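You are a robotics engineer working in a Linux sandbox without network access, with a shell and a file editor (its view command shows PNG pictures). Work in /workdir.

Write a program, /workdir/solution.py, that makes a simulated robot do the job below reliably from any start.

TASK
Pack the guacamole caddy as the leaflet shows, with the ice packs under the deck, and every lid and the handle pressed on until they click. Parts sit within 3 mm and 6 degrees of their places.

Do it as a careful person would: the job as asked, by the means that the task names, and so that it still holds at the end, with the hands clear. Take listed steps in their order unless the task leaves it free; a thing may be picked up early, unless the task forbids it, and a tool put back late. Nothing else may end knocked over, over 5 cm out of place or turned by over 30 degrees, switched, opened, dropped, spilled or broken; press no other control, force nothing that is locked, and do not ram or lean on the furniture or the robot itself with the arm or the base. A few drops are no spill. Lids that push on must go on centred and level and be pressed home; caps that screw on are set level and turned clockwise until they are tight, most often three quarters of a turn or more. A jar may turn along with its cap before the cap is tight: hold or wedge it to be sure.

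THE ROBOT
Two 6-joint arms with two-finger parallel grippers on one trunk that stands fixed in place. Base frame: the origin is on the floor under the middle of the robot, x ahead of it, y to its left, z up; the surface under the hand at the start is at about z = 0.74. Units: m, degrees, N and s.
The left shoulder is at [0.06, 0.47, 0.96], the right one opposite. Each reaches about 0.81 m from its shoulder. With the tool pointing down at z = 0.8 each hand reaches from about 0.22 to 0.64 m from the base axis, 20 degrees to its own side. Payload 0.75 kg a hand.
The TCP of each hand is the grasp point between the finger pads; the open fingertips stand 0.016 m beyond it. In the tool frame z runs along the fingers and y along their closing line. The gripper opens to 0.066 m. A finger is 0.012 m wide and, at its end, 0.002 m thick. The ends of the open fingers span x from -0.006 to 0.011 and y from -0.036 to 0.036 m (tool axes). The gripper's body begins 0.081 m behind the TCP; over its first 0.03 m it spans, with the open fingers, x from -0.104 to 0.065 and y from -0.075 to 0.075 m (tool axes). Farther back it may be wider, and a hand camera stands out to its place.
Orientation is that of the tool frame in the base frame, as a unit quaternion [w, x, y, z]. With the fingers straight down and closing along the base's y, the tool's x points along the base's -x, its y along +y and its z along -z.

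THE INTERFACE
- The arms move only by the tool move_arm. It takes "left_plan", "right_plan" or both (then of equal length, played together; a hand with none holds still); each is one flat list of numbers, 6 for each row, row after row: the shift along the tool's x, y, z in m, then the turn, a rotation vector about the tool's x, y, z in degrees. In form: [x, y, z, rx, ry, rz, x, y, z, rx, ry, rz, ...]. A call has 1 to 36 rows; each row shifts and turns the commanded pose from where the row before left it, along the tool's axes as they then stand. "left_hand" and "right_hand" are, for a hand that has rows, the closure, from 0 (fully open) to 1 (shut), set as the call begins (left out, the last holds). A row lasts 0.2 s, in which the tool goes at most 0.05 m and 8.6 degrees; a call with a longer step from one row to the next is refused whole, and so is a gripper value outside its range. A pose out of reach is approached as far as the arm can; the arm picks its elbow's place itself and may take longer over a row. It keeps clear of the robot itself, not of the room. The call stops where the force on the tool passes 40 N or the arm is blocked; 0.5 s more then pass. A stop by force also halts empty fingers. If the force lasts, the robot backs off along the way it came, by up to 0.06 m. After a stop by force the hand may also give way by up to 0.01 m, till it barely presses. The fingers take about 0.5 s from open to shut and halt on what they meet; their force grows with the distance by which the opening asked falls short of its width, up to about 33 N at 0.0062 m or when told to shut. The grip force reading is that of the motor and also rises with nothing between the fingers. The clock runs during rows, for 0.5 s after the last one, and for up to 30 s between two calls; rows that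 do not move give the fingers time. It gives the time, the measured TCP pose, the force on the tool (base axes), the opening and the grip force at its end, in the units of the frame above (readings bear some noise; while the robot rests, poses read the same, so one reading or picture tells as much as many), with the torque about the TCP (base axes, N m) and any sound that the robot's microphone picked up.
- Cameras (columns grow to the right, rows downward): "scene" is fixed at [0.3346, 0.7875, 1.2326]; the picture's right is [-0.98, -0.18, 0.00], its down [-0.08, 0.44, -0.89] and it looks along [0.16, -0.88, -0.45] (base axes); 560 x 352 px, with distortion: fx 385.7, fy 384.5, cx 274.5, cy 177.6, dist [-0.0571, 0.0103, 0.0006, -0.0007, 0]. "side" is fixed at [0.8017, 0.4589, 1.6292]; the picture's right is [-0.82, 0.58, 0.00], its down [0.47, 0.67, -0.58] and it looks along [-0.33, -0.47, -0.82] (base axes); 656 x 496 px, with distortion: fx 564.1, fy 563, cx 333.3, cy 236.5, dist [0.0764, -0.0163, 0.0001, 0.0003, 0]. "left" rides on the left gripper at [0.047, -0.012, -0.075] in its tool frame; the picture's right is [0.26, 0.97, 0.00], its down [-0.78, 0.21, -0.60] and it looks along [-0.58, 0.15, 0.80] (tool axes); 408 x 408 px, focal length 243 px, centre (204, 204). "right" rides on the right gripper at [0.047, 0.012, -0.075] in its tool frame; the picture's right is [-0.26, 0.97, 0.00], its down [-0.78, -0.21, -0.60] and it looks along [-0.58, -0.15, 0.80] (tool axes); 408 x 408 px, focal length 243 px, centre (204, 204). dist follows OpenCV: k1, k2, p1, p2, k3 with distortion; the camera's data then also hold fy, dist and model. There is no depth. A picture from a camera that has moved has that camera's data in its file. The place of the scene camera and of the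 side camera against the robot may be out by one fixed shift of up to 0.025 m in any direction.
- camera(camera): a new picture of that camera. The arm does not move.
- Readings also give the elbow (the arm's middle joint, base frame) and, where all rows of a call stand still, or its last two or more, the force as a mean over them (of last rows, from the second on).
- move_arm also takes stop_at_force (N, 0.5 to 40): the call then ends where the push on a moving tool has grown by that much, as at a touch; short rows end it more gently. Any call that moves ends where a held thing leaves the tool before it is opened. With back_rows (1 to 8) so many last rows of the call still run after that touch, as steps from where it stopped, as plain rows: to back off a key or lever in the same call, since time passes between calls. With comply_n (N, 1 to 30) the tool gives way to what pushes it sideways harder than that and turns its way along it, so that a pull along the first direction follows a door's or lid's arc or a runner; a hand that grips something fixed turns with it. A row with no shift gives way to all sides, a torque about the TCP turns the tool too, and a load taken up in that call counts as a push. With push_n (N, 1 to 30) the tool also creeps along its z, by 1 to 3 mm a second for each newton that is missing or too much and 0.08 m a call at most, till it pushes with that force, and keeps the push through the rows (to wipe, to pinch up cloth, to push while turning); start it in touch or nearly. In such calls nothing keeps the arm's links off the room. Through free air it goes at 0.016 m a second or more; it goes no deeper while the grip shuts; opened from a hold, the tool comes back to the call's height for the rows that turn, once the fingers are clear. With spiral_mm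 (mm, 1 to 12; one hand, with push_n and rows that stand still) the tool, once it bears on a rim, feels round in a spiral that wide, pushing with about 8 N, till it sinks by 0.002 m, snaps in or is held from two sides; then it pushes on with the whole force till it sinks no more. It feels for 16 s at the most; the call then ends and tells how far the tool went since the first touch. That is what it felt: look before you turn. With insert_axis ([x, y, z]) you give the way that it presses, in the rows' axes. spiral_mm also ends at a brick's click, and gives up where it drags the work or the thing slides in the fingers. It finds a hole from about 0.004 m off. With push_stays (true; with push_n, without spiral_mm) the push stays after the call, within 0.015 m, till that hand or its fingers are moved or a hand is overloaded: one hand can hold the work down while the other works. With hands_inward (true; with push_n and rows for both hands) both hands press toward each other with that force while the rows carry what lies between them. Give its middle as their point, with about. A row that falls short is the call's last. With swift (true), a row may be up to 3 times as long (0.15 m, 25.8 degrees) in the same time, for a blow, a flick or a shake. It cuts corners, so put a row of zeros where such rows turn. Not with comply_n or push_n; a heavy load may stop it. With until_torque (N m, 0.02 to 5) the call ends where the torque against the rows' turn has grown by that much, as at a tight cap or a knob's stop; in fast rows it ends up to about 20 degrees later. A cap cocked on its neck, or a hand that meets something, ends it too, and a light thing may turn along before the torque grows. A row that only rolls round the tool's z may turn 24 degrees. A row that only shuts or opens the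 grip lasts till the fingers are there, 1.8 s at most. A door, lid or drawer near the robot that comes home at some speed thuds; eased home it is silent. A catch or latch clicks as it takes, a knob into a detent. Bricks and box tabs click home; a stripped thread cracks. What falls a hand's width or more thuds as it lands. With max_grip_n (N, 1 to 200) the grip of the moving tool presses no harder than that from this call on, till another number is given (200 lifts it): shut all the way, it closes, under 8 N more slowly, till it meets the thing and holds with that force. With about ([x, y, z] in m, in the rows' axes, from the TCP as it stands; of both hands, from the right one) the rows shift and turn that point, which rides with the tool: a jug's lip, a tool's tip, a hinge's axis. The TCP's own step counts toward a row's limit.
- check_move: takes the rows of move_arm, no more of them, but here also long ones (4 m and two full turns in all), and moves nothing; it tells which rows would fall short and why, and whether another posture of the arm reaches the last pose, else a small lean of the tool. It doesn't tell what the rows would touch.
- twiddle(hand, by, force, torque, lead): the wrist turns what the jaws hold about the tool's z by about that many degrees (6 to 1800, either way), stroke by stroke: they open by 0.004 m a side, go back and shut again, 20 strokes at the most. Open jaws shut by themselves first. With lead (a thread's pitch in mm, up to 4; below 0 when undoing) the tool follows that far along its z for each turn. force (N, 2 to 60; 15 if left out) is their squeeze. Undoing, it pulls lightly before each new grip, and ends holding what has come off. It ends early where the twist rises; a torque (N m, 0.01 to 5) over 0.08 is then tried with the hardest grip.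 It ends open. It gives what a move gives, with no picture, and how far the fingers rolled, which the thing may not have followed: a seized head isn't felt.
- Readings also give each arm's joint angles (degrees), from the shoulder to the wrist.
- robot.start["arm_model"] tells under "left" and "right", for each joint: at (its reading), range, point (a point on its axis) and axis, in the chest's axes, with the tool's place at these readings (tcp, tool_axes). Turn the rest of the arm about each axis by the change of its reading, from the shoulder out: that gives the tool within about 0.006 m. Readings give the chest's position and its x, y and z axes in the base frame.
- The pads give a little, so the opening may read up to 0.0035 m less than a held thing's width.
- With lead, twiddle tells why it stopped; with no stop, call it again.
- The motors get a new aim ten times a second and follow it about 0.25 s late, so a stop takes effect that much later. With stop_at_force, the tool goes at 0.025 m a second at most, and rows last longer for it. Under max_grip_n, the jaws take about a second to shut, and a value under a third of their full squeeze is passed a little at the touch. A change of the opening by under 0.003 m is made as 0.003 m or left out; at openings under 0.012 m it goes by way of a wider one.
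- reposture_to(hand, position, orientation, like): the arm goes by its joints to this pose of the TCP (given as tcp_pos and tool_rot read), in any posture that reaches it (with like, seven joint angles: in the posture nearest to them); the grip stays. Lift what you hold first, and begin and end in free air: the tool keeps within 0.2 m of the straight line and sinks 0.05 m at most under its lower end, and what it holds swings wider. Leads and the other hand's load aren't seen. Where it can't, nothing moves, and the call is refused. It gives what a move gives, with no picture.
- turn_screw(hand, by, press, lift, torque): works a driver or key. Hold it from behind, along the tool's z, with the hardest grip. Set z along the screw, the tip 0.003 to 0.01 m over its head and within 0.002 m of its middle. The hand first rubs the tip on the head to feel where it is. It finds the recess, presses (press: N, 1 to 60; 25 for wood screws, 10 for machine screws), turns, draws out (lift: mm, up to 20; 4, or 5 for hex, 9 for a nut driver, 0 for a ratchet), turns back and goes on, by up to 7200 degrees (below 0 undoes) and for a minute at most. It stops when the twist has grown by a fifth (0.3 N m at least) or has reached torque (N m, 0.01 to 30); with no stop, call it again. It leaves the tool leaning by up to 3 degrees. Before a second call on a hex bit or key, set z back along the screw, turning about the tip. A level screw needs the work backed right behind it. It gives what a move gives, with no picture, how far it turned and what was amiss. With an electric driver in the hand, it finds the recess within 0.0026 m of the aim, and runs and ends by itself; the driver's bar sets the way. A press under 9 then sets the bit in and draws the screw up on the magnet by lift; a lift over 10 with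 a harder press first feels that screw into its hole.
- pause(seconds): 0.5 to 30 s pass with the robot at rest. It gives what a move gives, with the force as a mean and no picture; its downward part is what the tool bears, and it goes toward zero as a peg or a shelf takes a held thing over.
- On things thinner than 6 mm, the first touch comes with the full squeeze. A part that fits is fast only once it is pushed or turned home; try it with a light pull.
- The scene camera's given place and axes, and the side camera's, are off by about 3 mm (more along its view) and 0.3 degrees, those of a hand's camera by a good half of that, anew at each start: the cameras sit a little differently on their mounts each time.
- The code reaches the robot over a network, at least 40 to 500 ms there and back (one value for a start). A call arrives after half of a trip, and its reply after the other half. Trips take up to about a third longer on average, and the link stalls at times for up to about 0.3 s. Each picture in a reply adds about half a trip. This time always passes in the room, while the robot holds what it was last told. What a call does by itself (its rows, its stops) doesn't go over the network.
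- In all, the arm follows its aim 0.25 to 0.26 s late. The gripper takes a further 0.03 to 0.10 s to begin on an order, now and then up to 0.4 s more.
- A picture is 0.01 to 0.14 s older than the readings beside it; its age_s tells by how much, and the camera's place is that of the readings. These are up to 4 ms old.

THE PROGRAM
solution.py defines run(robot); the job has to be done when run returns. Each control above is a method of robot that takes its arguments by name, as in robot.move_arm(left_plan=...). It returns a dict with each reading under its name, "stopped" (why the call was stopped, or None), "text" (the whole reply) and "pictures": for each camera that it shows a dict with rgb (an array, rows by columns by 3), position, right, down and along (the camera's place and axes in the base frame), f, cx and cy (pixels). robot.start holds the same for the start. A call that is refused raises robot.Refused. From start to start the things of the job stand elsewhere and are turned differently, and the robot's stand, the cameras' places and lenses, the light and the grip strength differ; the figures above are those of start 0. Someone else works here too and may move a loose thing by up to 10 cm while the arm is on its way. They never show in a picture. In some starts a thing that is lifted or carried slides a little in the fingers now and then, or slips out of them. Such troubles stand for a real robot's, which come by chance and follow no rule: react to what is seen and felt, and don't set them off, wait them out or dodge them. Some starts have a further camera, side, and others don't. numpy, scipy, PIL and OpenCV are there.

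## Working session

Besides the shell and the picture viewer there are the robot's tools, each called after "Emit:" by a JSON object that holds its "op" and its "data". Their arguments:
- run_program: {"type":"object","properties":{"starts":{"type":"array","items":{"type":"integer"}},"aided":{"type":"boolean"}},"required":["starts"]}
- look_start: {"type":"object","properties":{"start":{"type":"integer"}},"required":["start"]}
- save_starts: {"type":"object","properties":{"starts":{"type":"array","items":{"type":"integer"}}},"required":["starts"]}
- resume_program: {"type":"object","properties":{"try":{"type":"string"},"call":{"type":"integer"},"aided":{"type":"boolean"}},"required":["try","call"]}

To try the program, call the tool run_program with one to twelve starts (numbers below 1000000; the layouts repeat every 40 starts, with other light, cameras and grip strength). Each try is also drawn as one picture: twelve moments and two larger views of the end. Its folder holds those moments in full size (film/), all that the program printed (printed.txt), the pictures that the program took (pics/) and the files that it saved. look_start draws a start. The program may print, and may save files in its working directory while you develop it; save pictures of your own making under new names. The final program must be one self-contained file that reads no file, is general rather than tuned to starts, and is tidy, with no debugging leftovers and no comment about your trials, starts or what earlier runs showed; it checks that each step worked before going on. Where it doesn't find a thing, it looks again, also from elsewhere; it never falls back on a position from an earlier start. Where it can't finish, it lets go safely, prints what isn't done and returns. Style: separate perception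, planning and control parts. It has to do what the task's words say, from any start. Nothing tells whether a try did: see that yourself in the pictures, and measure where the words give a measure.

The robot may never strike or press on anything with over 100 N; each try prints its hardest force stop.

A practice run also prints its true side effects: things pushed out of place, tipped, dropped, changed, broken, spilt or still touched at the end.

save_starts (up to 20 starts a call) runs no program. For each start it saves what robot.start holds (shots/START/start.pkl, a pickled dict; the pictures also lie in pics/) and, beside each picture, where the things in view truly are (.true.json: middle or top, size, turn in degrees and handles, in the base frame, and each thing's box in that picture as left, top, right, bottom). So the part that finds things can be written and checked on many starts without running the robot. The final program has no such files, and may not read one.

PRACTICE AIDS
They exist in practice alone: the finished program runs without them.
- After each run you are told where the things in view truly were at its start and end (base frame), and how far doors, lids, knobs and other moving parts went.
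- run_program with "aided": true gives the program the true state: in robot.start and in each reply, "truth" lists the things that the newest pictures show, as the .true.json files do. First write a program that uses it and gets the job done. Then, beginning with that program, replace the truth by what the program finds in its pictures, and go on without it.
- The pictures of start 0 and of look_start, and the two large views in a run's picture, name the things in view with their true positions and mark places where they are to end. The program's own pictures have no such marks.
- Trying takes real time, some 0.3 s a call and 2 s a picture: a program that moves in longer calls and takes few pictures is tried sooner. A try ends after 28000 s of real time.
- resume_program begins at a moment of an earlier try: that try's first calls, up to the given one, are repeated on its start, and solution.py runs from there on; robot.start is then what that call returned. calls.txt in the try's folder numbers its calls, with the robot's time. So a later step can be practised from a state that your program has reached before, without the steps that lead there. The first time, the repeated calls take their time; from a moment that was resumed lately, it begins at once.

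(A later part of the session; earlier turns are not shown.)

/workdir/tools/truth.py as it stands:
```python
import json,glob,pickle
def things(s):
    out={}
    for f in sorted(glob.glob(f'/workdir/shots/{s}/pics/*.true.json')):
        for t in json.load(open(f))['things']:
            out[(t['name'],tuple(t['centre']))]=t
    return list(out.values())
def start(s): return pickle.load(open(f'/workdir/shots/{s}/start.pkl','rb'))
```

View /workdir/view/a.png

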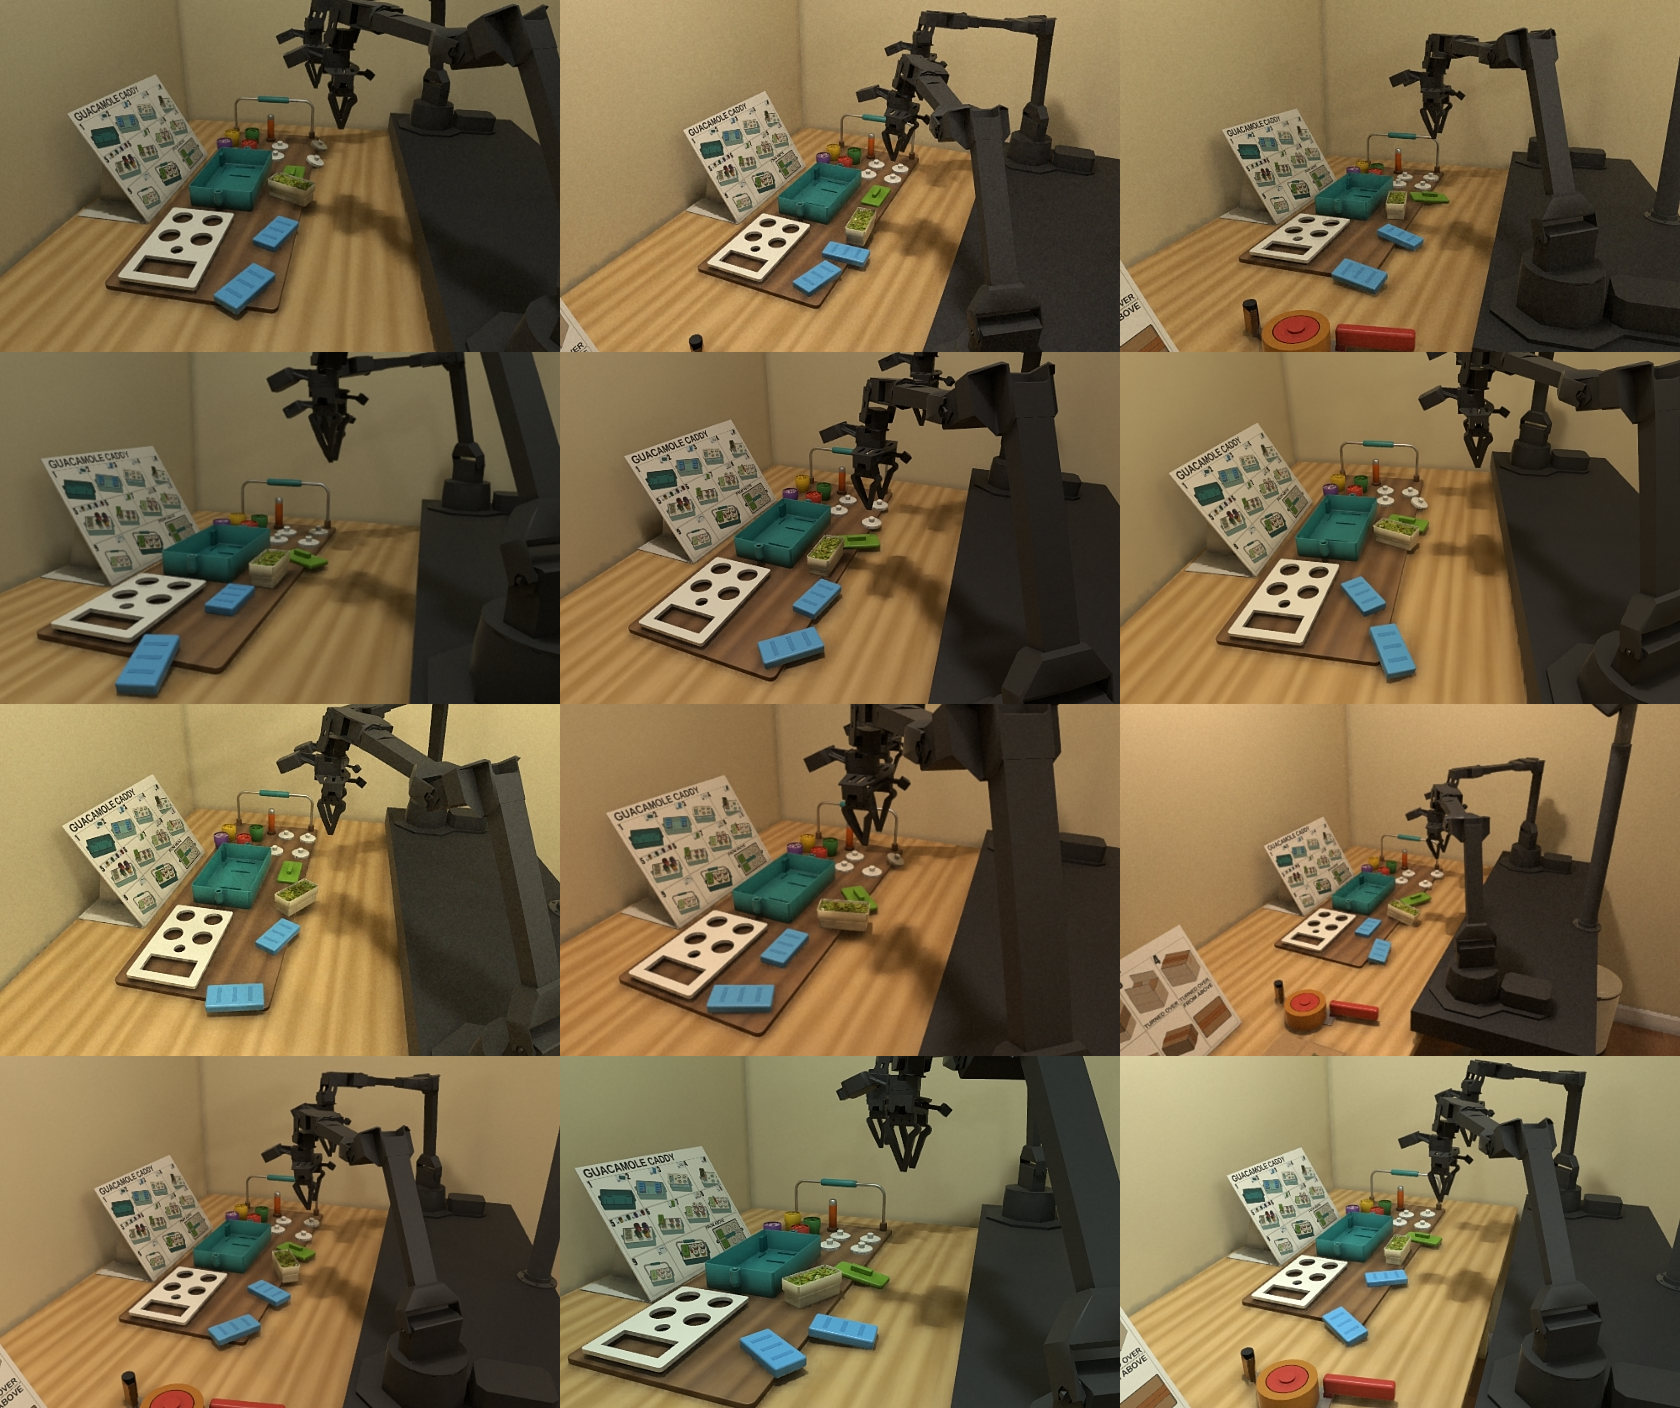

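View /workdir/view/b.png

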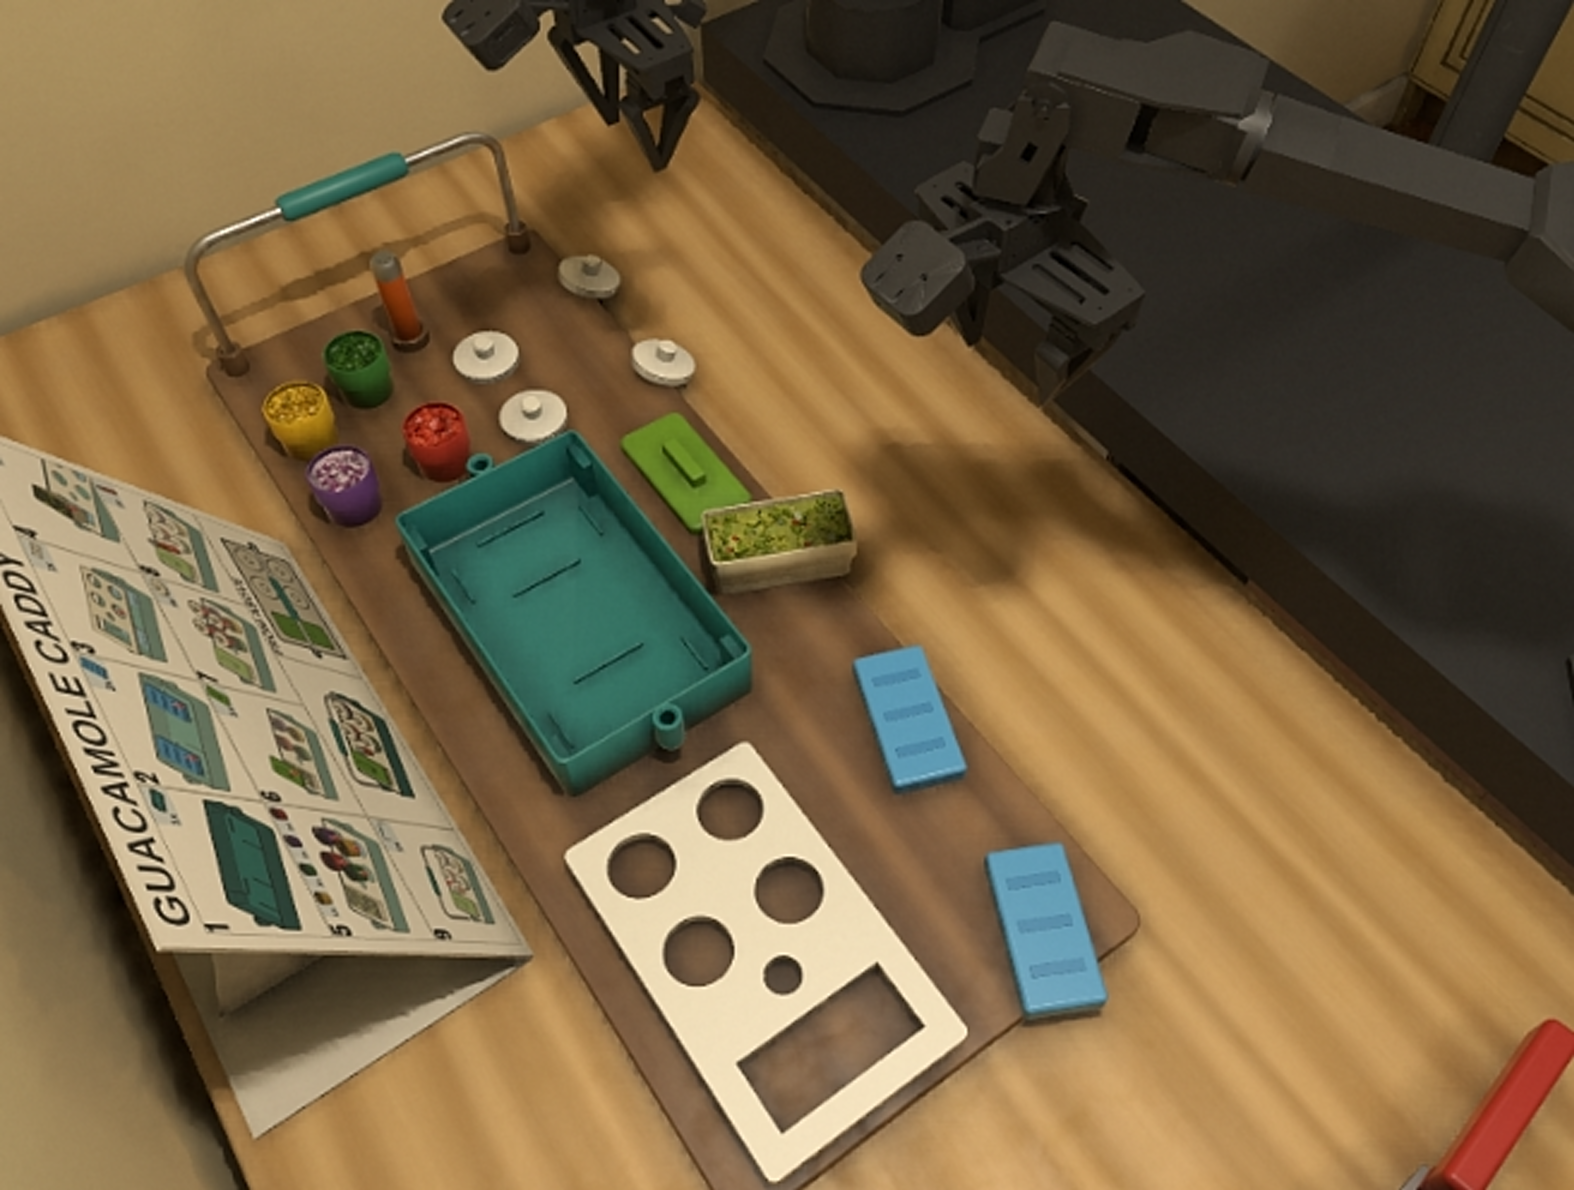

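```bash
cd /workdir/tools; python3 -c "
from truth import *
for s in range(40):
    T=things(s)
    def f(n): return ' '.join('(%.3f %.3f %.3f y%d t%d)'%(*t['centre'],t['yaw'],t['tilt']) for t in T if n in t['name'])
    print(s,'base',f('base'),'board',f('board'),'deck',f('deck'),'hdl',f('handle'), 'shk', f('shaker'))
"; python3 -c "
from truth import *
for s in range(40):
    T=things(s)
    def f(n): return ' '.join('(%.3f %.3f y%d t%d)'%(*t['centre'][:2],t['yaw'],t['tilt']) for t in T if n in t['name'])
    print(s,'ice',f('ice'),'tub',f('mole tub'),'cov',f('cover'))
"
```

```text
0 base (0.620 -0.100 0.780 y-90 t0) board  deck (0.650 0.195 0.765 y-90 t0) hdl (0.590 -0.508 0.825 y0 t0) shk (0.590 -0.455 0.800 y-90 t0)
1 base  board (0.590 -0.100 0.758 y-90 t0) deck (0.650 0.195 0.765 y-90 t0) hdl (0.590 -0.508 0.825 y0 t0) shk (0.590 -0.455 0.800 y-90 t0)
2 base  board (0.590 -0.100 0.758 y-90 t0) deck (0.650 0.195 0.765 y-90 t0) hdl (0.590 -0.508 0.825 y0 t0) shk (0.590 -0.455 0.800 y-90 t0)
3 base  board (0.590 -0.050 0.758 y-90 t0) deck (0.650 0.245 0.765 y-90 t0) hdl (0.590 -0.458 0.825 y0 t0) shk (0.590 -0.405 0.800 y-90 t0)
4 base  board (0.590 -0.050 0.758 y-90 t0) deck (0.650 0.245 0.765 y-90 t0) hdl (0.590 -0.458 0.825 y0 t0) shk (0.590 -0.405 0.800 y-90 t0)
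5 base  board (0.590 -0.050 0.758 y-90 t0) deck (0.650 0.245 0.765 y-90 t0) hdl (0.590 -0.458 0.825 y0 t0) shk (0.590 -0.405 0.800 y-90 t0)
6 base  board (0.590 -0.100 0.758 y-90 t0) deck (0.650 0.195 0.765 y-90 t0) hdl (0.590 -0.508 0.825 y0 t0) shk (0.590 -0.455 0.800 y-90 t0)
7 base (0.620 -0.100 0.780 y-90 t0) board  deck (0.650 0.195 0.765 y-90 t0) hdl (0.590 -0.508 0.825 y0 t0) shk (0.590 -0.455 0.800 y-90 t0)
8 base  board (0.590 -0.050 0.758 y-90 t0) deck (0.650 0.245 0.765 y-90 t0) hdl (0.590 -0.458 0.825 y0 t0) shk (0.590 -0.405 0.800 y-90 t0)
9 base  board (0.590 -0.100 0.758 y-90 t0) deck (0.650 0.195 0.765 y-90 t0) hdl (0.590 -0.508 0.825 y0 t0) shk (0.590 -0.455 0.800 y-90 t0)
10 base (0.620 -0.100 0.780 y-90 t0) board  deck (0.650 0.195 0.765 y-90 t0) hdl (0.590 -0.508 0.825 y0 t0) shk (0.590 -0.455 0.800 y-90 t0)
11 base  board  deck (0.700 0.145 0.765 y-90 t0) hdl (0.640 -0.558 0.825 y0 t0) shk (0.640 -0.505 0.800 y-90 t0)
12 base  board (0.590 -0.100 0.758 y-90 t0) deck (0.650 0.195 0.765 y-90 t0) hdl (0.590 -0.508 0.825 y0 t0) shk (0.590 -0.455 0.800 y-90 t0)
13 base  board (0.590 -0.050 0.758 y-90 t0) deck (0.650 0.245 0.765 y-90 t0) hdl (0.590 -0.458 0.825 y0 t0) shk (0.590 -0.405 0.800 y-90 t0)
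14 base  board (0.590 -0.100 0.758 y-90 t0) deck (0.650 0.195 0.765 y-90 t0) hdl (0.590 -0.508 0.825 y0 t0) shk (0.590 -0.455 0.800 y-90 t0)
15 base  board (0.590 -0.100 0.758 y-90 t0) deck (0.650 0.195 0.765 y-90 t0) hdl (0.590 -0.508 0.825 y0 t0) shk (0.590 -0.455 0.800 y-90 t0)
16 base  board  deck (0.650 0.145 0.765 y-90 t0) hdl (0.590 -0.558 0.825 y0 t0) shk (0.590 -0.505 0.800 y-90 t0)
17 base  board (0.590 -0.100 0.758 y-90 t0) deck (0.650 0.195 0.765 y-90 t0) hdl (0.590 -0.508 0.825 y0 t0) shk (0.590 -0.455 0.800 y-90 t0)
18 base  board (0.590 -0.200 0.758 y-90 t0) deck (0.650 0.095 0.765 y-90 t0) hdl (0.590 -0.608 0.825 y0 t0) shk (0.590 -0.555 0.800 y-90 t0)
19 base  board (0.590 -0.100 0.758 y-90 t0) deck (0.650 0.195 0.765 y-90 t0) hdl (0.590 -0.508 0.825 y0 t0) shk (0.590 -0.455 0.800 y-90 t0)
20 base (0.620 -0.100 0.780 y-90 t0) board  deck (0.650 0.195 0.765 y-90 t0) hdl (0.590 -0.508 0.825 y0 t0) shk (0.590 -0.455 0.800 y-90 t0)
21 base (0.620 -0.100 0.780 y-90 t0) board  deck (0.650 0.195 0.765 y-90 t0) hdl (0.590 -0.508 0.825 y0 t0) shk (0.590 -0.455 0.800 y-90 t0)
22 base  board (0.590 -0.050 0.758 y-90 t0) deck (0.650 0.245 0.765 y-90 t0) hdl (0.590 -0.458 0.825 y0 t0) shk (0.590 -0.405 0.800 y-90 t0)
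23 base  board (0.590 -0.150 0.758 y-90 t0) deck (0.650 0.145 0.765 y-90 t0) hdl (0.590 -0.558 0.825 y0 t0) shk (0.590 -0.505 0.800 y-90 t0)
24 base  board (0.590 -0.100 0.758 y-90 t0) deck (0.650 0.195 0.765 y-90 t0) hdl (0.590 -0.508 0.825 y0 t0) shk (0.590 -0.455 0.800 y-90 t0)
25 base  board (0.590 -0.100 0.758 y-90 t0) deck (0.650 0.195 0.765 y-90 t0) hdl (0.590 -0.508 0.825 y0 t0) shk (0.590 -0.455 0.800 y-90 t0)
26 base  board (0.590 -0.100 0.758 y-90 t0) deck (0.650 0.195 0.765 y-90 t0) hdl (0.590 -0.508 0.825 y0 t0) shk (0.590 -0.455 0.800 y-90 t0)
27 base  board (0.590 -0.100 0.758 y-90 t0) deck (0.650 0.195 0.765 y-90 t0) hdl (0.590 -0.508 0.825 y0 t0) shk (0.590 -0.455 0.800 y-90 t0)
28 base  board (0.590 -0.100 0.758 y-90 t0) deck (0.650 0.195 0.765 y-90 t0) hdl (0.590 -0.508 0.825 y0 t0) shk (0.590 -0.455 0.800 y-90 t0)
29 base (0.620 -0.100 0.780 y-90 t0) board  deck (0.650 0.195 0.765 y-90 t0) hdl (0.590 -0.508 0.825 y0 t0) shk (0.590 -0.455 0.800 y-90 t0)
30 base  board (0.590 -0.150 0.758 y-90 t0) deck (0.650 0.145 0.765 y-90 t0) hdl (0.590 -0.558 0.825 y0 t0) shk (0.590 -0.505 0.800 y-90 t0)
31 base  board (0.590 -0.100 0.758 y-90 t0) deck (0.650 0.195 0.765 y-90 t0) hdl (0.590 -0.508 0.825 y0 t0) shk (0.590 -0.455 0.800 y-90 t0)
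32 base  board (0.590 -0.150 0.758 y-90 t0) deck (0.650 0.145 0.765 y-90 t0) hdl (0.590 -0.558 0.825 y0 t0) shk (0.590 -0.505 0.800 y-90 t0)
33 base  board (0.590 -0.050 0.758 y-90 t0) deck (0.650 0.245 0.765 y-90 t0) hdl (0.590 -0.458 0.825 y0 t0) shk (0.590 -0.405 0.800 y-90 t0)
34 base  board (0.590 -0.100 0.758 y-90 t0) deck (0.650 0.195 0.765 y-90 t0) hdl (0.590 -0.508 0.825 y0 t0) shk (0.590 -0.455 0.800 y-90 t0)
35 base (0.620 -0.100 0.780 y-90 t0) board  deck (0.650 0.195 0.765 y-90 t0) hdl (0.590 -0.508 0.825 y0 t0) shk (0.590 -0.455 0.800 y-90 t0)
36 base  board (0.590 -0.100 0.758 y-90 t0) deck (0.650 0.195 0.765 y-90 t0) hdl (0.590 -0.508 0.825 y0 t0) shk (0.590 -0.455 0.800 y-90 t0)
37 base  board (0.590 -0.100 0.758 y-90 t0) deck (0.650 0.195 0.765 y-90 t0) hdl (0.590 -0.508 0.825 y0 t0) shk (0.590 -0.455 0.800 y-90 t0)
38 base  board (0.590 -0.100 0.758 y-90 t0) deck (0.650 0.195 0.765 y-90 t0) hdl (0.590 -0.508 0.825 y0 t0) shk (0.590 -0.455 0.800 y-90 t0)
39 base  board (0.590 -0.100 0.758 y-90 t0) deck (0.650 0.195 0.765 y-90 t0) hdl (0.590 -0.508 0.825 y0 t0) shk (0.590 -0.455 0.800 y-90 t0)
0 ice (0.489 0.295 y-26 t0) (0.465 0.118 y-20 t0) tub (0.459 -0.057 y67 t0) cov (0.472 -0.178 y0 t0)
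1 ice (0.463 0.254 y162 t0) (0.439 0.142 y-88 t0) tub (0.441 0.035 y4 t0) cov (0.472 -0.178 y0 t0)
2 ice (0.445 0.336 y-104 t16) (0.417 0.120 y-103 t10) tub (0.478 -0.054 y12 t0) cov (0.413 -0.207 y119 t9)
3 ice (0.519 0.405 y12 t8) (0.500 0.170 y0 t0) tub (0.472 0.028 y0 t0) cov (0.441 -0.120 y-123 t0)
4 ice (0.426 0.312 y-46 t0) (0.436 0.166 y170 t0) tub (0.472 0.028 y0 t0) cov (0.436 -0.096 y-63 t0)
5 ice (0.410 0.351 y30 t11) (0.496 0.213 y-138 t0) tub (0.459 -0.027 y71 t0) cov (0.443 -0.130 y-103 t0)
6 ice (0.492 0.324 y105 t0) (0.447 0.127 y157 t0) tub (0.427 -0.016 y145 t0) cov (0.472 -0.178 y0 t0)
7 ice (0.494 0.282 y-66 t0) (0.500 0.120 y0 t0) tub (0.429 -0.021 y-75 t0) cov (0.438 -0.142 y41 t0)
8 ice (0.402 0.287 y-168 t12) (0.500 0.170 y0 t0) tub (0.417 0.047 y86 t12) cov (0.428 -0.115 y-32 t0)
9 ice (0.460 0.301 y142 t0) (0.437 0.122 y-118 t0) tub (0.429 -0.008 y-149 t0) cov (0.439 -0.160 y63 t0)
10 ice (0.372 0.109 y-84 t6) (0.452 0.217 y-122 t0) tub (0.472 -0.001 y-28 t0) cov (0.413 -0.143 y-95 t9)
11 ice (0.506 0.301 y57 t10) (0.494 0.062 y-60 t0) tub (0.511 -0.090 y3 t0) cov (0.478 -0.244 y-97 t0)
12 ice (0.403 0.237 y-115 t8) (0.470 0.122 y-103 t0) tub (0.462 -0.014 y144 t0) cov (0.454 -0.163 y-62 t0)
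13 ice (0.373 0.156 y-160 t0) (0.500 0.170 y0 t0) tub (0.472 0.028 y0 t0) cov (0.472 -0.128 y0 t0)
14 ice (0.392 0.175 y-135 t8) (0.500 0.120 y0 t0) tub (0.472 -0.022 y0 t0) cov (0.434 -0.147 y102 t0)
15 ice (0.491 0.323 y8 t0) (0.472 0.154 y97 t0) tub (0.446 0.011 y98 t0) cov (0.445 -0.134 y85 t0)
16 ice (0.433 0.238 y153 t0) (0.490 0.116 y-97 t0) tub (0.491 -0.064 y171 t0) cov (0.472 -0.228 y0 t0)
17 ice (0.458 0.316 y-169 t0) (0.442 0.104 y100 t0) tub (0.461 -0.028 y4 t0) cov (0.472 -0.178 y0 t0)
18 ice (0.496 0.271 y-82 t0) (0.421 0.040 y-106 t11) tub (0.472 -0.122 y0 t0) cov (0.422 -0.286 y-146 t12)
19 ice (0.462 0.309 y-118 t0) (0.461 0.137 y71 t0) tub (0.434 0.008 y88 t0) cov (0.430 -0.181 y12 t0)
20 ice (0.472 0.282 y95 t0) (0.452 0.127 y-3 t0) tub (0.442 -0.026 y99 t0) cov (0.472 -0.178 y0 t0)
21 ice (0.466 0.319 y-132 t0) (0.456 0.115 y33 t0) tub (0.472 -0.022 y0 t0) cov (0.443 -0.160 y90 t0)
22 ice (0.418 0.292 y-114 t10) (0.457 0.197 y90 t0) tub (0.468 0.042 y138 t0) cov (0.443 -0.141 y12 t0)
23 ice (0.469 0.244 y91 t0) (0.423 0.149 y116 t11) tub (0.454 -0.069 y-158 t0) cov (0.421 -0.204 y75 t10)
24 ice (0.431 0.313 y-160 t0) (0.467 0.152 y165 t0) tub (0.472 -0.022 y0 t0) cov (0.419 -0.221 y-94 t10)
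25 ice (0.502 0.324 y2 t0) (0.500 0.120 y0 t0) tub (0.459 -0.008 y5 t0) cov (0.472 -0.178 y0 t0)
26 ice (0.429 0.261 y-57 t0) (0.452 0.120 y148 t0) tub (0.472 -0.022 y0 t0) cov (0.472 -0.178 y0 t0)
27 ice (0.501 0.308 y-130 t0) (0.475 0.130 y42 t0) tub (0.456 -0.003 y133 t0) cov (0.472 -0.178 y0 t0)
28 ice (0.470 0.304 y129 t0) (0.500 0.120 y0 t0) tub (0.359 0.119 y8 t83) cov (0.416 -0.059 y-14 t14)
29 ice (0.509 0.308 y28 t0) (0.481 0.171 y13 t0) tub (0.467 0.026 y0 t0) cov (0.443 -0.160 y-53 t0)
30 ice (0.426 0.271 y-15 t0) (0.499 0.128 y159 t0) tub (0.444 -0.079 y-132 t0) cov (0.431 -0.232 y-166 t0)
31 ice (0.410 0.153 y-13 t13) (0.500 0.120 y0 t0) tub (0.446 -0.014 y82 t0) cov (0.415 -0.171 y-94 t10)
32 ice (0.401 0.205 y-122 t8) (0.480 0.084 y-128 t0) tub (0.397 -0.057 y-1 t16) cov (0.472 -0.228 y0 t0)
33 ice (0.406 0.275 y-171 t13) (0.470 0.153 y-83 t0) tub (0.443 0.031 y93 t0) cov (0.472 -0.128 y0 t0)
34 ice (0.419 0.275 y-55 t11) (0.418 0.116 y-46 t11) tub (0.472 -0.022 y0 t0) cov (0.456 -0.145 y78 t0)
35 ice (0.391 0.199 y-107 t7) (0.500 0.120 y0 t0) tub (0.415 -0.013 y-147 t14) cov (0.472 -0.162 y-9 t0)
36 ice (0.469 0.312 y-51 t0) (0.458 0.119 y-124 t0) tub (0.437 -0.053 y-176 t0) cov (0.412 -0.199 y-5 t15)
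37 ice (0.493 0.310 y75 t0) (0.439 0.173 y123 t0) tub (0.472 -0.022 y0 t0) cov (0.449 -0.166 y99 t0)
38 ice (0.480 0.321 y-112 t0) (0.500 0.120 y0 t0) tub (0.427 -0.016 y-163 t0) cov (0.458 -0.150 y-89 t0)
39 ice (0.404 0.257 y-157 t10) (0.466 0.114 y-31 t0) tub (0.410 -0.022 y-85 t11) cov (0.467 -0.144 y35 t0)
```

```bash
cd /workdir/tools; python3 -c "
from truth import *
for s in range(40):
    T=things(s)
    h=[t for t in T if 'handle' in t['name']][0]['centre']; ox,oy=h[0]-.59,h[1]+.508
    def f(n): return ' '.join('(%.0f %.0f%s)'%((t['centre'][0]-ox)*1000,(t['centre'][1]-oy)*1000,(' t%d'%t['tilt'] if t['tilt'] else '')) for t in T if n in t['name'])
    print(s,'R',f('red'),'P',f('purple'),'G',f('cilantro'),'Y',f('yellow'),'lids',f('lid'))
"
```

```text
0 R (630 -305) P (712 -305) G (648 -418) Y (712 -390) lids (546 -305) (546 -392) (416 -299 t22) (414 -433 t20)
1 R (630 -305) P (712 -305) G (630 -390) Y (712 -390) lids (546 -305) (546 -392) (459 -305) (459 -392)
2 R (630 -305) P (712 -305) G (647 -373) Y (712 -390) lids (546 -305) (546 -392) (459 -305) (454 -414)
3 R (630 -305) P (712 -305) G (630 -390) Y (701 -395) lids (546 -305) (546 -392) (459 -305) (460 -427)
4 R (630 -305) P (712 -305) G (630 -390) Y (728 -430) lids (546 -305) (546 -392) (428 -265) (439 -392)
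5 R (630 -305) P (712 -305) G (630 -390) Y (712 -390) lids (531 -312) (546 -392) (418 -320 t23) (459 -392)
6 R (652 -305) P (731 -302) G (630 -390) Y (728 -377) lids (546 -305) (531 -435) (459 -305) (451 -427)
7 R (630 -305) P (712 -305) G (630 -390) Y (712 -390) lids (546 -305) (546 -392) (459 -305) (420 -423 t26)
8 R (630 -305) P (712 -305) G (630 -390) Y (723 -401) lids (546 -305) (546 -392) (438 -312) (426 -436)
9 R (630 -305) P (712 -305) G (630 -390) Y (712 -390) lids (546 -305) (546 -392) (443 -277) (445 -407)
10 R (630 -305) P (712 -305) G (630 -390) Y (708 -429) lids (546 -305) (546 -392) (459 -305) (459 -392)
11 R (630 -305) P (722 -297) G (630 -390) Y (698 -374) lids (546 -305) (546 -392) (459 -305) (472 -424)
12 R (630 -305) P (712 -305) G (630 -390) Y (712 -390) lids (546 -305) (546 -392) (459 -305) (471 -421)
13 R (630 -305) P (712 -305) G (630 -390) Y (712 -390) lids (552 -314) (535 -422) (459 -305) (459 -392)
14 R (630 -305) P (727 -302) G (630 -390) Y (712 -390) lids (546 -305) (515 -430) (459 -305) (418 -400 t23)
15 R (614 -318) P (712 -305) G (630 -390) Y (712 -390) lids (546 -305) (546 -392) (439 -305) (462 -428)
16 R (630 -305) P (712 -305) G (620 -382) Y (711 -403) lids (546 -305) (546 -392) (459 -305) (435 -404)
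17 R (630 -305) P (723 -309) G (630 -390) Y (717 -428) lids (546 -305) (546 -392) (472 -293) (442 -385)
18 R (630 -305) P (712 -305) G (630 -390) Y (712 -390) lids (546 -305) (546 -392) (459 -305) (476 -380)
19 R (630 -305) P (712 -305) G (630 -390) Y (712 -411) lids (546 -305) (546 -392) (459 -305) (459 -411)
20 R (630 -305) P (712 -305) G (630 -390) Y (712 -390) lids (546 -305) (546 -392) (459 -305) (418 -433 t24)
21 R (630 -305) P (712 -305) G (630 -390) Y (712 -390) lids (546 -305) (546 -392) (443 -282) (440 -381)
22 R (630 -305) P (712 -305) G (630 -390) Y (721 -427) lids (546 -305) (546 -392) (459 -305) (459 -392)
23 R (630 -305) P (712 -305) G (630 -390) Y (715 -409) lids (546 -305) (546 -392) (464 -282) (459 -392)
24 R (630 -305) P (712 -305) G (630 -390) Y (702 -413) lids (546 -305) (546 -392) (434 -298) (435 -430)
25 R (630 -305) P (712 -305) G (630 -390) Y (722 -437) lids (546 -305) (546 -392) (459 -305) (416 -398 t21)
26 R (647 -295) P (712 -305) G (630 -390) Y (712 -390) lids (546 -305) (546 -392) (449 -294) (459 -392)
27 R (641 -318) P (712 -305) G (630 -390) Y (704 -420) lids (546 -305) (546 -392) (459 -305) (419 -383 t25)
28 R (630 -305) P (712 -305) G (630 -390) Y (696 -420) lids (534 -301) (546 -392) (459 -305) (436 -209)
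29 R (630 -305) P (705 -298) G (630 -390) Y (712 -390) lids (546 -305) (546 -392) (414 -315 t20) (445 -406)
30 R (630 -305) P (712 -305) G (630 -390) Y (732 -387) lids (546 -305) (546 -392) (459 -305) (437 -387)
31 R (630 -305) P (712 -305) G (630 -390) Y (712 -390) lids (546 -305) (546 -392) (446 -287) (416 -388 t22)
32 R (630 -305) P (723 -311) G (630 -390) Y (712 -390) lids (546 -305) (546 -392) (437 -303) (459 -392)
33 R (630 -305) P (726 -312) G (630 -390) Y (712 -390) lids (546 -305) (546 -392) (413 -312 t19) (418 -429 t23)
34 R (630 -305) P (712 -305) G (630 -390) Y (706 -416) lids (546 -305) (546 -392) (447 -273) (459 -392)
35 R (630 -305) P (712 -305) G (634 -378) Y (710 -419) lids (538 -316) (546 -392) (418 -291 t24) (459 -392)
36 R (630 -305) P (712 -305) G (630 -390) Y (712 -390) lids (546 -305) (546 -392) (459 -305) (459 -392)
37 R (630 -305) P (724 -315) G (630 -390) Y (708 -427) lids (546 -305) (546 -392) (459 -305) (464 -426)
38 R (630 -305) P (724 -303) G (630 -390) Y (729 -431) lids (546 -305) (546 -392) (459 -305) (416 -426 t21)
39 R (637 -297) P (712 -305) G (630 -390) Y (734 -421) lids (546 -305) (546 -392) (459 -305) (459 -392)
```

```bash
cd /workdir; cat > solution.py <<'E'
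import numpy as np, pickle
from scipy.spatial.transform import Rotation as Rot
def q2R(q): return Rot.from_quat([q[1],q[2],q[3],q[0]]).as_matrix()
def R2q(R):
    q=Rot.from_matrix(R).as_quat(); return [q[3],q[0],q[1],q[2]]
DOWN=np.diag([-1.,1,-1])
def tool(yaw,pitch=0):
    return Rot.from_euler('z',yaw,degrees=True).as_matrix()@Rot.from_euler('y',-pitch,degrees=True).as_matrix()@DOWN
def rows(p0,R0,p1,R1):
    rv=Rot.from_matrix(R0.T@R1).as_rotvec(degrees=True)
    n=int(max(1,np.ceil(np.linalg.norm(p1-p0)/.04),np.ceil(np.linalg.norm(rv)/8)))
    out=[];R=R0
    for i in range(n):
        out+=list(R.T@(p1-p0)/n)+list(rv/n); R=R@Rot.from_rotvec(rv/n,degrees=True).as_matrix()
    return [float(x) for x in out]
def run(robot):
    s=robot.start
    cmd={h:(np.array(s[h+'_tcp_pos']),q2R(s[h+'_tool_rot'])) for h in('left','right')}
    log=[]
    def go(h,p,R):
        p=np.array(p,float)
        r=robot.move_arm(**{h+'_plan':rows(*cmd[h],p,R)}); cmd[h]=(p,R)
        print(p,r['text'],list(r['pictures'])); log.append(r); return r
    go('left',[.35,.25,1.05],tool(0))
    go('right',[.60,-.2,1.0],tool(0,25))
    go('right',[.72,-.15,.98],tool(0,20))
    go('right',[.72,-.05,.98],tool(0,20))
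    go('right',[.72,-.05,.9],tool(0,20))
    go('right',[.72,-.15,.9],tool(0,20))
    r=robot.camera(camera='right'); print(r['text'])
    pickle.dump(log,open('log.pkl','wb'))
E
```

```text
(no output)
```

Emit:
{"op": "run_program", "data": {"starts": [0], "aided": true}}

```text
start 0: the program ran to its end; ended at 9 s after 7 calls; force stops 0; side effects: none; picture: runs/004_start0/film.png
truly, at the start (base frame, m): blue ice pack middle [0.489, 0.295, 0.761], turned -26.0 degrees; blue ice pack middle [0.465, 0.118, 0.761], turned -20.0 degrees; white cup deck middle [0.65, 0.195, 0.765], turned -90.0 degrees; guacamole tub middle [0.459, -0.057, 0.777], turned 67.0 degrees; red tomato cup middle [0.63, -0.305, 0.777], turned -90.0 degrees; purple onion cup middle [0.712, -0.305, 0.777], turned -90.0 degrees; green cilantro cup middle [0.648, -0.418, 0.777], turned 2.0 degrees; yellow corn cup middle [0.712, -0.39, 0.777], turned -90.0 degrees; orange chili shaker middle [0.59, -0.455, 0.8], turned -90.0 degrees; green tub cover middle [0.472, -0.178, 0.764], turned 0.0 degrees; white cup lid middle [0.546, -0.305, 0.764], turned -90.0 degrees; white cup lid middle [0.546, -0.392, 0.764], turned -90.0 degrees; white cup lid middle [0.416, -0.299, 0.761], turned 38.0 degrees; white cup lid middle [0.414, -0.433, 0.761], turned -99.0 degrees; carrying handle middle [0.59, -0.508, 0.825], turned 0.0 degrees; teal caddy base middle [0.62, -0.1, 0.78], turned -90.0 degrees
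truly, at the end (base frame, m): blue ice pack middle [0.489, 0.295, 0.761], turned -26.0 degrees; blue ice pack middle [0.465, 0.118, 0.761], turned -20.0 degrees; white cup deck middle [0.65, 0.195, 0.765], turned -90.0 degrees; guacamole tub middle [0.459, -0.057, 0.777], turned 67.0 degrees; red tomato cup middle [0.63, -0.305, 0.777], turned -90.0 degrees; purple onion cup middle [0.712, -0.305, 0.777], turned -90.0 degrees; green cilantro cup middle [0.648, -0.418, 0.777], turned 2.0 degrees; yellow corn cup middle [0.712, -0.39, 0.777], turned -90.0 degrees; orange chili shaker middle [0.59, -0.455, 0.8], turned -90.0 degrees; green tub cover middle [0.472, -0.178, 0.764], turned 0.0 degrees; white cup lid middle [0.546, -0.305, 0.764], turned -90.0 degrees; white cup lid middle [0.546, -0.392, 0.764], turned -90.0 degrees; white cup lid middle [0.416, -0.299, 0.761], turned 38.0 degrees; white cup lid middle [0.414, -0.433, 0.761], turned -99.0 degrees; carrying handle middle [0.59, -0.508, 0.825], turned 0.0 degrees; teal caddy base middle [0.62, -0.1, 0.78], turned -90.0 degrees
 6.1
left_tcp_pos: [0.3517, 0.2512, 1.0473]
left_tool_rot: [-0.005, 0.0, 1.0, 0.001]
left_ft_force: [2.6, -3.2, 0.7]
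left_torque: [0.07, 0.05, 0.0]
left_gripper_width: 0.0659
left_gripper_force: 0.2
left_joint angles: [36.7, 1.4, 0.0, 90.8, 0.3, 88.5, 36.7]
left_elbow: [0.1142, 0.4299, 1.2578]
right_tcp_pos: [0.6283, -0.1856, 0.9984]
right_tool_rot: [0.209, 0.002, 0.978, 0.0]
right_ft_force: [-2.8, -0.5, -0.4]
right_torque: [0.03, -0.09, -0.02]
right_gripper_width: 0.0659
right_gripper_force: 0.1
right_joint angles: [30.3, 55.6, 0.0, 14.9, -11.8, 88.5, 28.5]
right_elbow: [0.303, -0.328, 1.0811]
right hand out of reach, approached as far as the arm can: row 1 (row 1: the arm is stretched; short by 0.031 m and 0.0 degrees)
right joints allow a turn about the tool's z of: [140.0, -200.0]
chest position: [0.0001, -0.0001, 0.9601]
chest axes: [[1.0, 0.0, 0.0], [0.0, 1.0, 0.0], [0.0, 0.0, 1.0]] []
[ 0.72 -0.05  0.9 ] t: 7.4
left_tcp_pos: [0.3516, 0.2513, 1.0472]
left_tool_rot: [-0.005, 0.0, 1.0, 0.001]
left_ft_force: [3.2, -1.3, 1.2]
left_torque: [0.06, 0.11, 0.02]
left_gripper_width: 0.0659
left_gripper_force: 0.0
left_joint angles: [36.7, 1.4, 0.0, 90.8, 0.3, 88.5, 36.7]
left_elbow: [0.113, 0.43, 1.2579]
right_tcp_pos: [0.6313, -0.1828, 0.9097]
right_tool_rot: [0.199, -0.002, 0.98, -0.003]
right_ft_force: [2.0, 1.8, 0.9]
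right_torque: [-0.01, 0.11, 0.0]
right_gripper_width: 0.0659
right_gripper_force: 0.2
right_joint angles: [30.3, 51.4, 0.0, 40.0, -12.4, 69.2, 32.4]
right_elbow: [0.2939, -0.3329, 1.101]
right joints allow a turn about the tool's z of: [140.0, -200.0]
chest position: [0.0001, -0.0001, 0.9601]
chest axes: [[1.0, 0.0, 0.0], [0.0, 1.0, 0.0], [0.0, 0.0, 1.0]] []
[ 0.72 -0.15  0.9 ] t: 8.8
left_tcp_pos: [0.3515, 0.2514, 1.0472]
left_tool_rot: [-0.005, 0.0, 1.0, 0.001]
left_ft_force: [2.9, -1.8, 1.0]
left_torque: [0.07, 0.06, 0.01]
left_gripper_width: 0.0659
left_gripper_force: 0.1
left_joint angles: [36.7, 1.3, 0.0, 90.9, 0.3, 88.4, 36.7]
left_elbow: [0.113, 0.43, 1.2591]
right_tcp_pos: [0.6338, -0.2808, 0.8953]
right_tool_rot: [0.192, 0.0, 0.981, -0.006]
right_ft_force: [6.7, 1.9, 0.4]
right_torque: [-0.03, 0.06, -0.03]
right_gripper_width: 0.0659
right_gripper_force: 0.0
right_joint angles: [21.0, 41.0, 0.0, 61.8, -9.9, 57.1, 24.9]
right_elbow: [0.286, -0.3831, 1.1472]
right joints allow a turn about the tool's z of: [150.0, -200.0]
chest position: [0.0001, -0.0001, 0.9601]
chest axes: [[1.0, 0.0, 0.0], [0.0, 1.0, 0.0], [0.0, 0.0, 1.0]] []
taken
```

```bash
cd /workdir; ls -R runs/004_start0; cat runs/004_start0/calls.txt; grep -v -E "chest|elbow|torque|gripper" runs/004_start0/printed.txt | head -70
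```

```text
runs/004_start0:
calls.txt
film
film.png
log.pkl
pics
printed.txt
solution.py

runs/004_start0/film:
00_0s.png
01_0s.png
02_0s.png
03_5s.png
04_5s.png
05_5s.png
06_5s.png
07_5s.png
08_5s.png
09_9s.png
10_9s.png
11_9s.png

runs/004_start0/pics:
000_left.json
000_left.png
000_right.json
000_right.png
000_scene.json
000_scene.png
000_side.json
000_side.png
008_right.json
008_right.png
1 1.9 s move_arm
2 3.7 s move_arm
3 5.1 s move_arm
4 6.1 s move_arm
5 7.4 s move_arm
6 8.8 s move_arm
7 9.0 s camera
[0.35 0.25 1.05] t: 1.9
left_tcp_pos: [0.3523, 0.2492, 1.048]
left_tool_rot: [-0.005, 0.0, 1.0, 0.001]
left_ft_force: [2.4, -2.4, 0.8]
left_joint angles: [36.9, 1.7, 0.0, 90.3, 0.3, 88.6, 36.8]
right_tcp_pos: [0.4274, -0.2926, 1.0081]
right_tool_rot: [-0.005, -0.001, 1.0, -0.002]
right_ft_force: [-0.5, -0.9, -1.5]
right_joint angles: [25.7, 10.4, 0.0, 86.6, 0.2, 83.7, 25.6]
left joints allow a turn about the tool's z of: [210.0, -130.0]
[ 0.6 -0.2  1. ] t: 3.7
left_tcp_pos: [0.3519, 0.2509, 1.0474]
left_tool_rot: [-0.005, 0.0, 1.0, 0.002]
left_ft_force: [2.9, -2.7, 1.6]
left_joint angles: [36.7, 1.5, 0.0, 90.7, 0.3, 88.5, 36.7]
right_tcp_pos: [0.5982, -0.2017, 1.0023]
right_tool_rot: [0.212, -0.001, 0.977, -0.001]
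right_ft_force: [-4.7, -2.5, -2.1]
right_joint angles: [30.6, 37.5, 0.0, 48.3, -12.8, 73.3, 31.9]
right joints allow a turn about the tool's z of: [140.0, -200.0]
[ 0.72 -0.15  0.98] t: 5.1
left_tcp_pos: [0.3517, 0.2511, 1.0473]
left_tool_rot: [-0.005, 0.0, 1.0, 0.001]
left_ft_force: [2.9, -1.2, 0.9]
left_joint angles: [36.7, 1.4, 0.0, 90.7, 0.3, 88.5, 36.7]
right_tcp_pos: [0.6286, -0.1851, 0.9951]
right_tool_rot: [0.207, 0.001, 0.978, 0.0]
right_ft_force: [1.3, 0.9, 1.0]
right_joint angles: [30.3, 55.9, 0.0, 14.8, -11.8, 88.5, 28.4]
right hand out of reach, approached as far as the arm can: row 2 (row 2: the arm is stretched; short by 0.034 m and 1.0 degrees)
right joints allow a turn about the tool's z of: [140.0, -200.0]
[ 0.72 -0.05  0.98] t: 6.1
left_tcp_pos: [0.3517, 0.2512, 1.0473]
left_tool_rot: [-0.005, 0.0, 1.0, 0.001]
left_ft_force: [2.6, -3.2, 0.7]
left_joint angles: [36.7, 1.4, 0.0, 90.8, 0.3, 88.5, 36.7]
right_tcp_pos: [0.6283, -0.1856, 0.9984]
right_tool_rot: [0.209, 0.002, 0.978, 0.0]
right_ft_force: [-2.8, -0.5, -0.4]
right_joint angles: [30.3, 55.6, 0.0, 14.9, -11.8, 88.5, 28.5]
right hand out of reach, approached as far as the arm can: row 1 (row 1: the arm is stretched; short by 0.031 m and 0.0 degrees)
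right joints allow a turn about the tool's z of: [140.0, -200.0]
[ 0.72 -0.05  0.9 ] t: 7.4
left_tcp_pos: [0.3516, 0.2513, 1.0472]
left_tool_rot: [-0.005, 0.0, 1.0, 0.001]
left_ft_force: [3.2, -1.3, 1.2]
left_joint angles: [36.7, 1.4, 0.0, 90.8, 0.3, 88.5, 36.7]
right_tcp_pos: [0.6313, -0.1828, 0.9097]
right_tool_rot: [0.199, -0.002, 0.98, -0.003]
right_ft_force: [2.0, 1.8, 0.9]
right_joint angles: [30.3, 51.4, 0.0, 40.0, -12.4, 69.2, 32.4]
right joints allow a turn about the tool's z of: [140.0, -200.0]
[ 0.72 -0.15  0.9 ] t: 8.8
left_tcp_pos: [0.3515, 0.2514, 1.0472]
left_tool_rot: [-0.005, 0.0, 1.0, 0.001]
left_ft_force: [2.9, -1.8, 1.0]
left_joint angles: [36.7, 1.3, 0.0, 90.9, 0.3, 88.4, 36.7]
right_tcp_pos: [0.6338, -0.2808, 0.8953]
right_tool_rot: [0.192, 0.0, 0.981, -0.006]
right_ft_force: [6.7, 1.9, 0.4]
right_joint angles: [21.0, 41.0, 0.0, 61.8, -9.9, 57.1, 24.9]
right joints allow a turn about the tool's z of: [150.0, -200.0]
taken
```

View /workdir/runs/004_start0/film.png

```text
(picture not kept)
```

```bash
cd /workdir; cat > tools/explore_base.py <<'E'
import numpy as np, pickle, time
from scipy.spatial.transform import Rotation as Rot
def q2R(q): return Rot.from_quat([q[1],q[2],q[3],q[0]]).as_matrix()
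def R2q(R):
    q=Rot.from_matrix(R).as_quat(); return [q[3],q[0],q[1],q[2]]
DOWN=np.diag([-1.,1,-1])
def tool(yaw,pitch=0,roll=0):
    return Rot.from_euler('z',yaw,degrees=True).as_matrix()@Rot.from_euler('y',-pitch,degrees=True).as_matrix()@DOWN@Rot.from_euler('z',roll,degrees=True).as_matrix()
def rows(p0,R0,p1,R1,step=.04):
    rv=Rot.from_matrix(R0.T@R1).as_rotvec(degrees=True)
    n=int(max(1,np.ceil(np.linalg.norm(p1-p0)/step),np.ceil(np.linalg.norm(rv)/8)))
    out=[];R=R0
    for i in range(n):
        out+=list(R.T@(p1-p0)/n)+list(rv/n); R=R@Rot.from_rotvec(rv/n,degrees=True).as_matrix()
    return [float(x) for x in out]
SH={'left':np.array([.06,.47,.96]),'right':np.array([.06,-.47,.96])}
def reach(h,p,R): return np.linalg.norm(np.array(p)-.2*R[:,2]-SH[h])
class X:
    def __init__(s,robot):
        s.robot=robot; st=robot.start; s.last=st
        s.cmd={h:(np.array(st[h+'_tcp_pos']),q2R(st[h+'_tool_rot'])) for h in('left','right')}
        s.log=[]; s.pics=[]
    def go(s,h,p,R=None,step=.04,still=0,**kw):
        p=np.array(p,float)
        if R is None: R=s.cmd[h][1]
        if reach(h,p,R)>.598: print('OUT OF REACH',p,reach(h,p,R)); return None
        r=s.robot.move_arm(**{h+'_plan':rows(*s.cmd[h],p,R,step)+[0.]*6*still},**kw); s.cmd[h]=(p,R)
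        e=Rot.from_matrix(q2R(r[h+'_tool_rot'])@R.T).as_rotvec(degrees=True)
        print(h,'t',r['t'],'cmd',p.round(4),'err mm',((np.array(r[h+'_tcp_pos'])-p)*1000).round(1),'deg',e.round(1),'F',r[h+'_ft_force'],'w',r[h+'_gripper_width'],r[h+'_gripper_force'],'q',r[h+'_joint angles'],r['stopped'],[l for l in r['text'].split('\n') if ':' not in l[:22] and 'joints allow' not in l or 'sound' in l])
        s.last=r; s.log.append((h,p,R,kw,r)); return r
    def grip(s,h,c,**kw):
        return s.go(h,*s.cmd[h],**{h+'_hand':c},**kw)
    def pic(s,c,tag=''):
        r=s.robot.camera(camera=c)
        s.pics.append(dict(cam=c,tag=tag,pic=r['pictures'][c],truth=r.get('truth'),read=s.last,keys=list(r)))
        return r
    def save(s): pickle.dump(dict(log=s.log,pics=s.pics,start=s.robot.start),open('log.pkl','wb'))
E
cat > /tmp/e.py <<'E'
def run(robot):
    x=X(robot)
    x.go('left',[.35,.3,1.05],tool(0))
    x.go('right',[.55,-.2,1.0],tool(0,25))
    x.pic('right')
    for (p,yaw,pit) in [([.62,-.16,1.0],15,45),([.62,-.08,1.0],25,50),([.68,-.18,.96],15,50),([.68,-.1,.96],25,55),([.66,-.03,.96],35,60),([.72,-.17,.92],15,60),([.70,-.08,.92],30,65),([.66,-.01,.92],38,65),([.72,-.17,1.0],15,70),([.70,-.08,1.0],30,70),([.66,-.01,1.0],38,70)]:
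        if x.go('right',p,tool(yaw,pit)): x.pic('right')
    x.go('right',[.55,-.2,1.0],tool(0,25))
    for i in range(4): x.go('right',[.55,-.2,1.0])
    for i in range(6): x.go('right',[.55,-.2,1.0-.001*i])
    x.save()
E
cat tools/explore_base.py /tmp/e.py > solution.py
```

```text
(no output)
```

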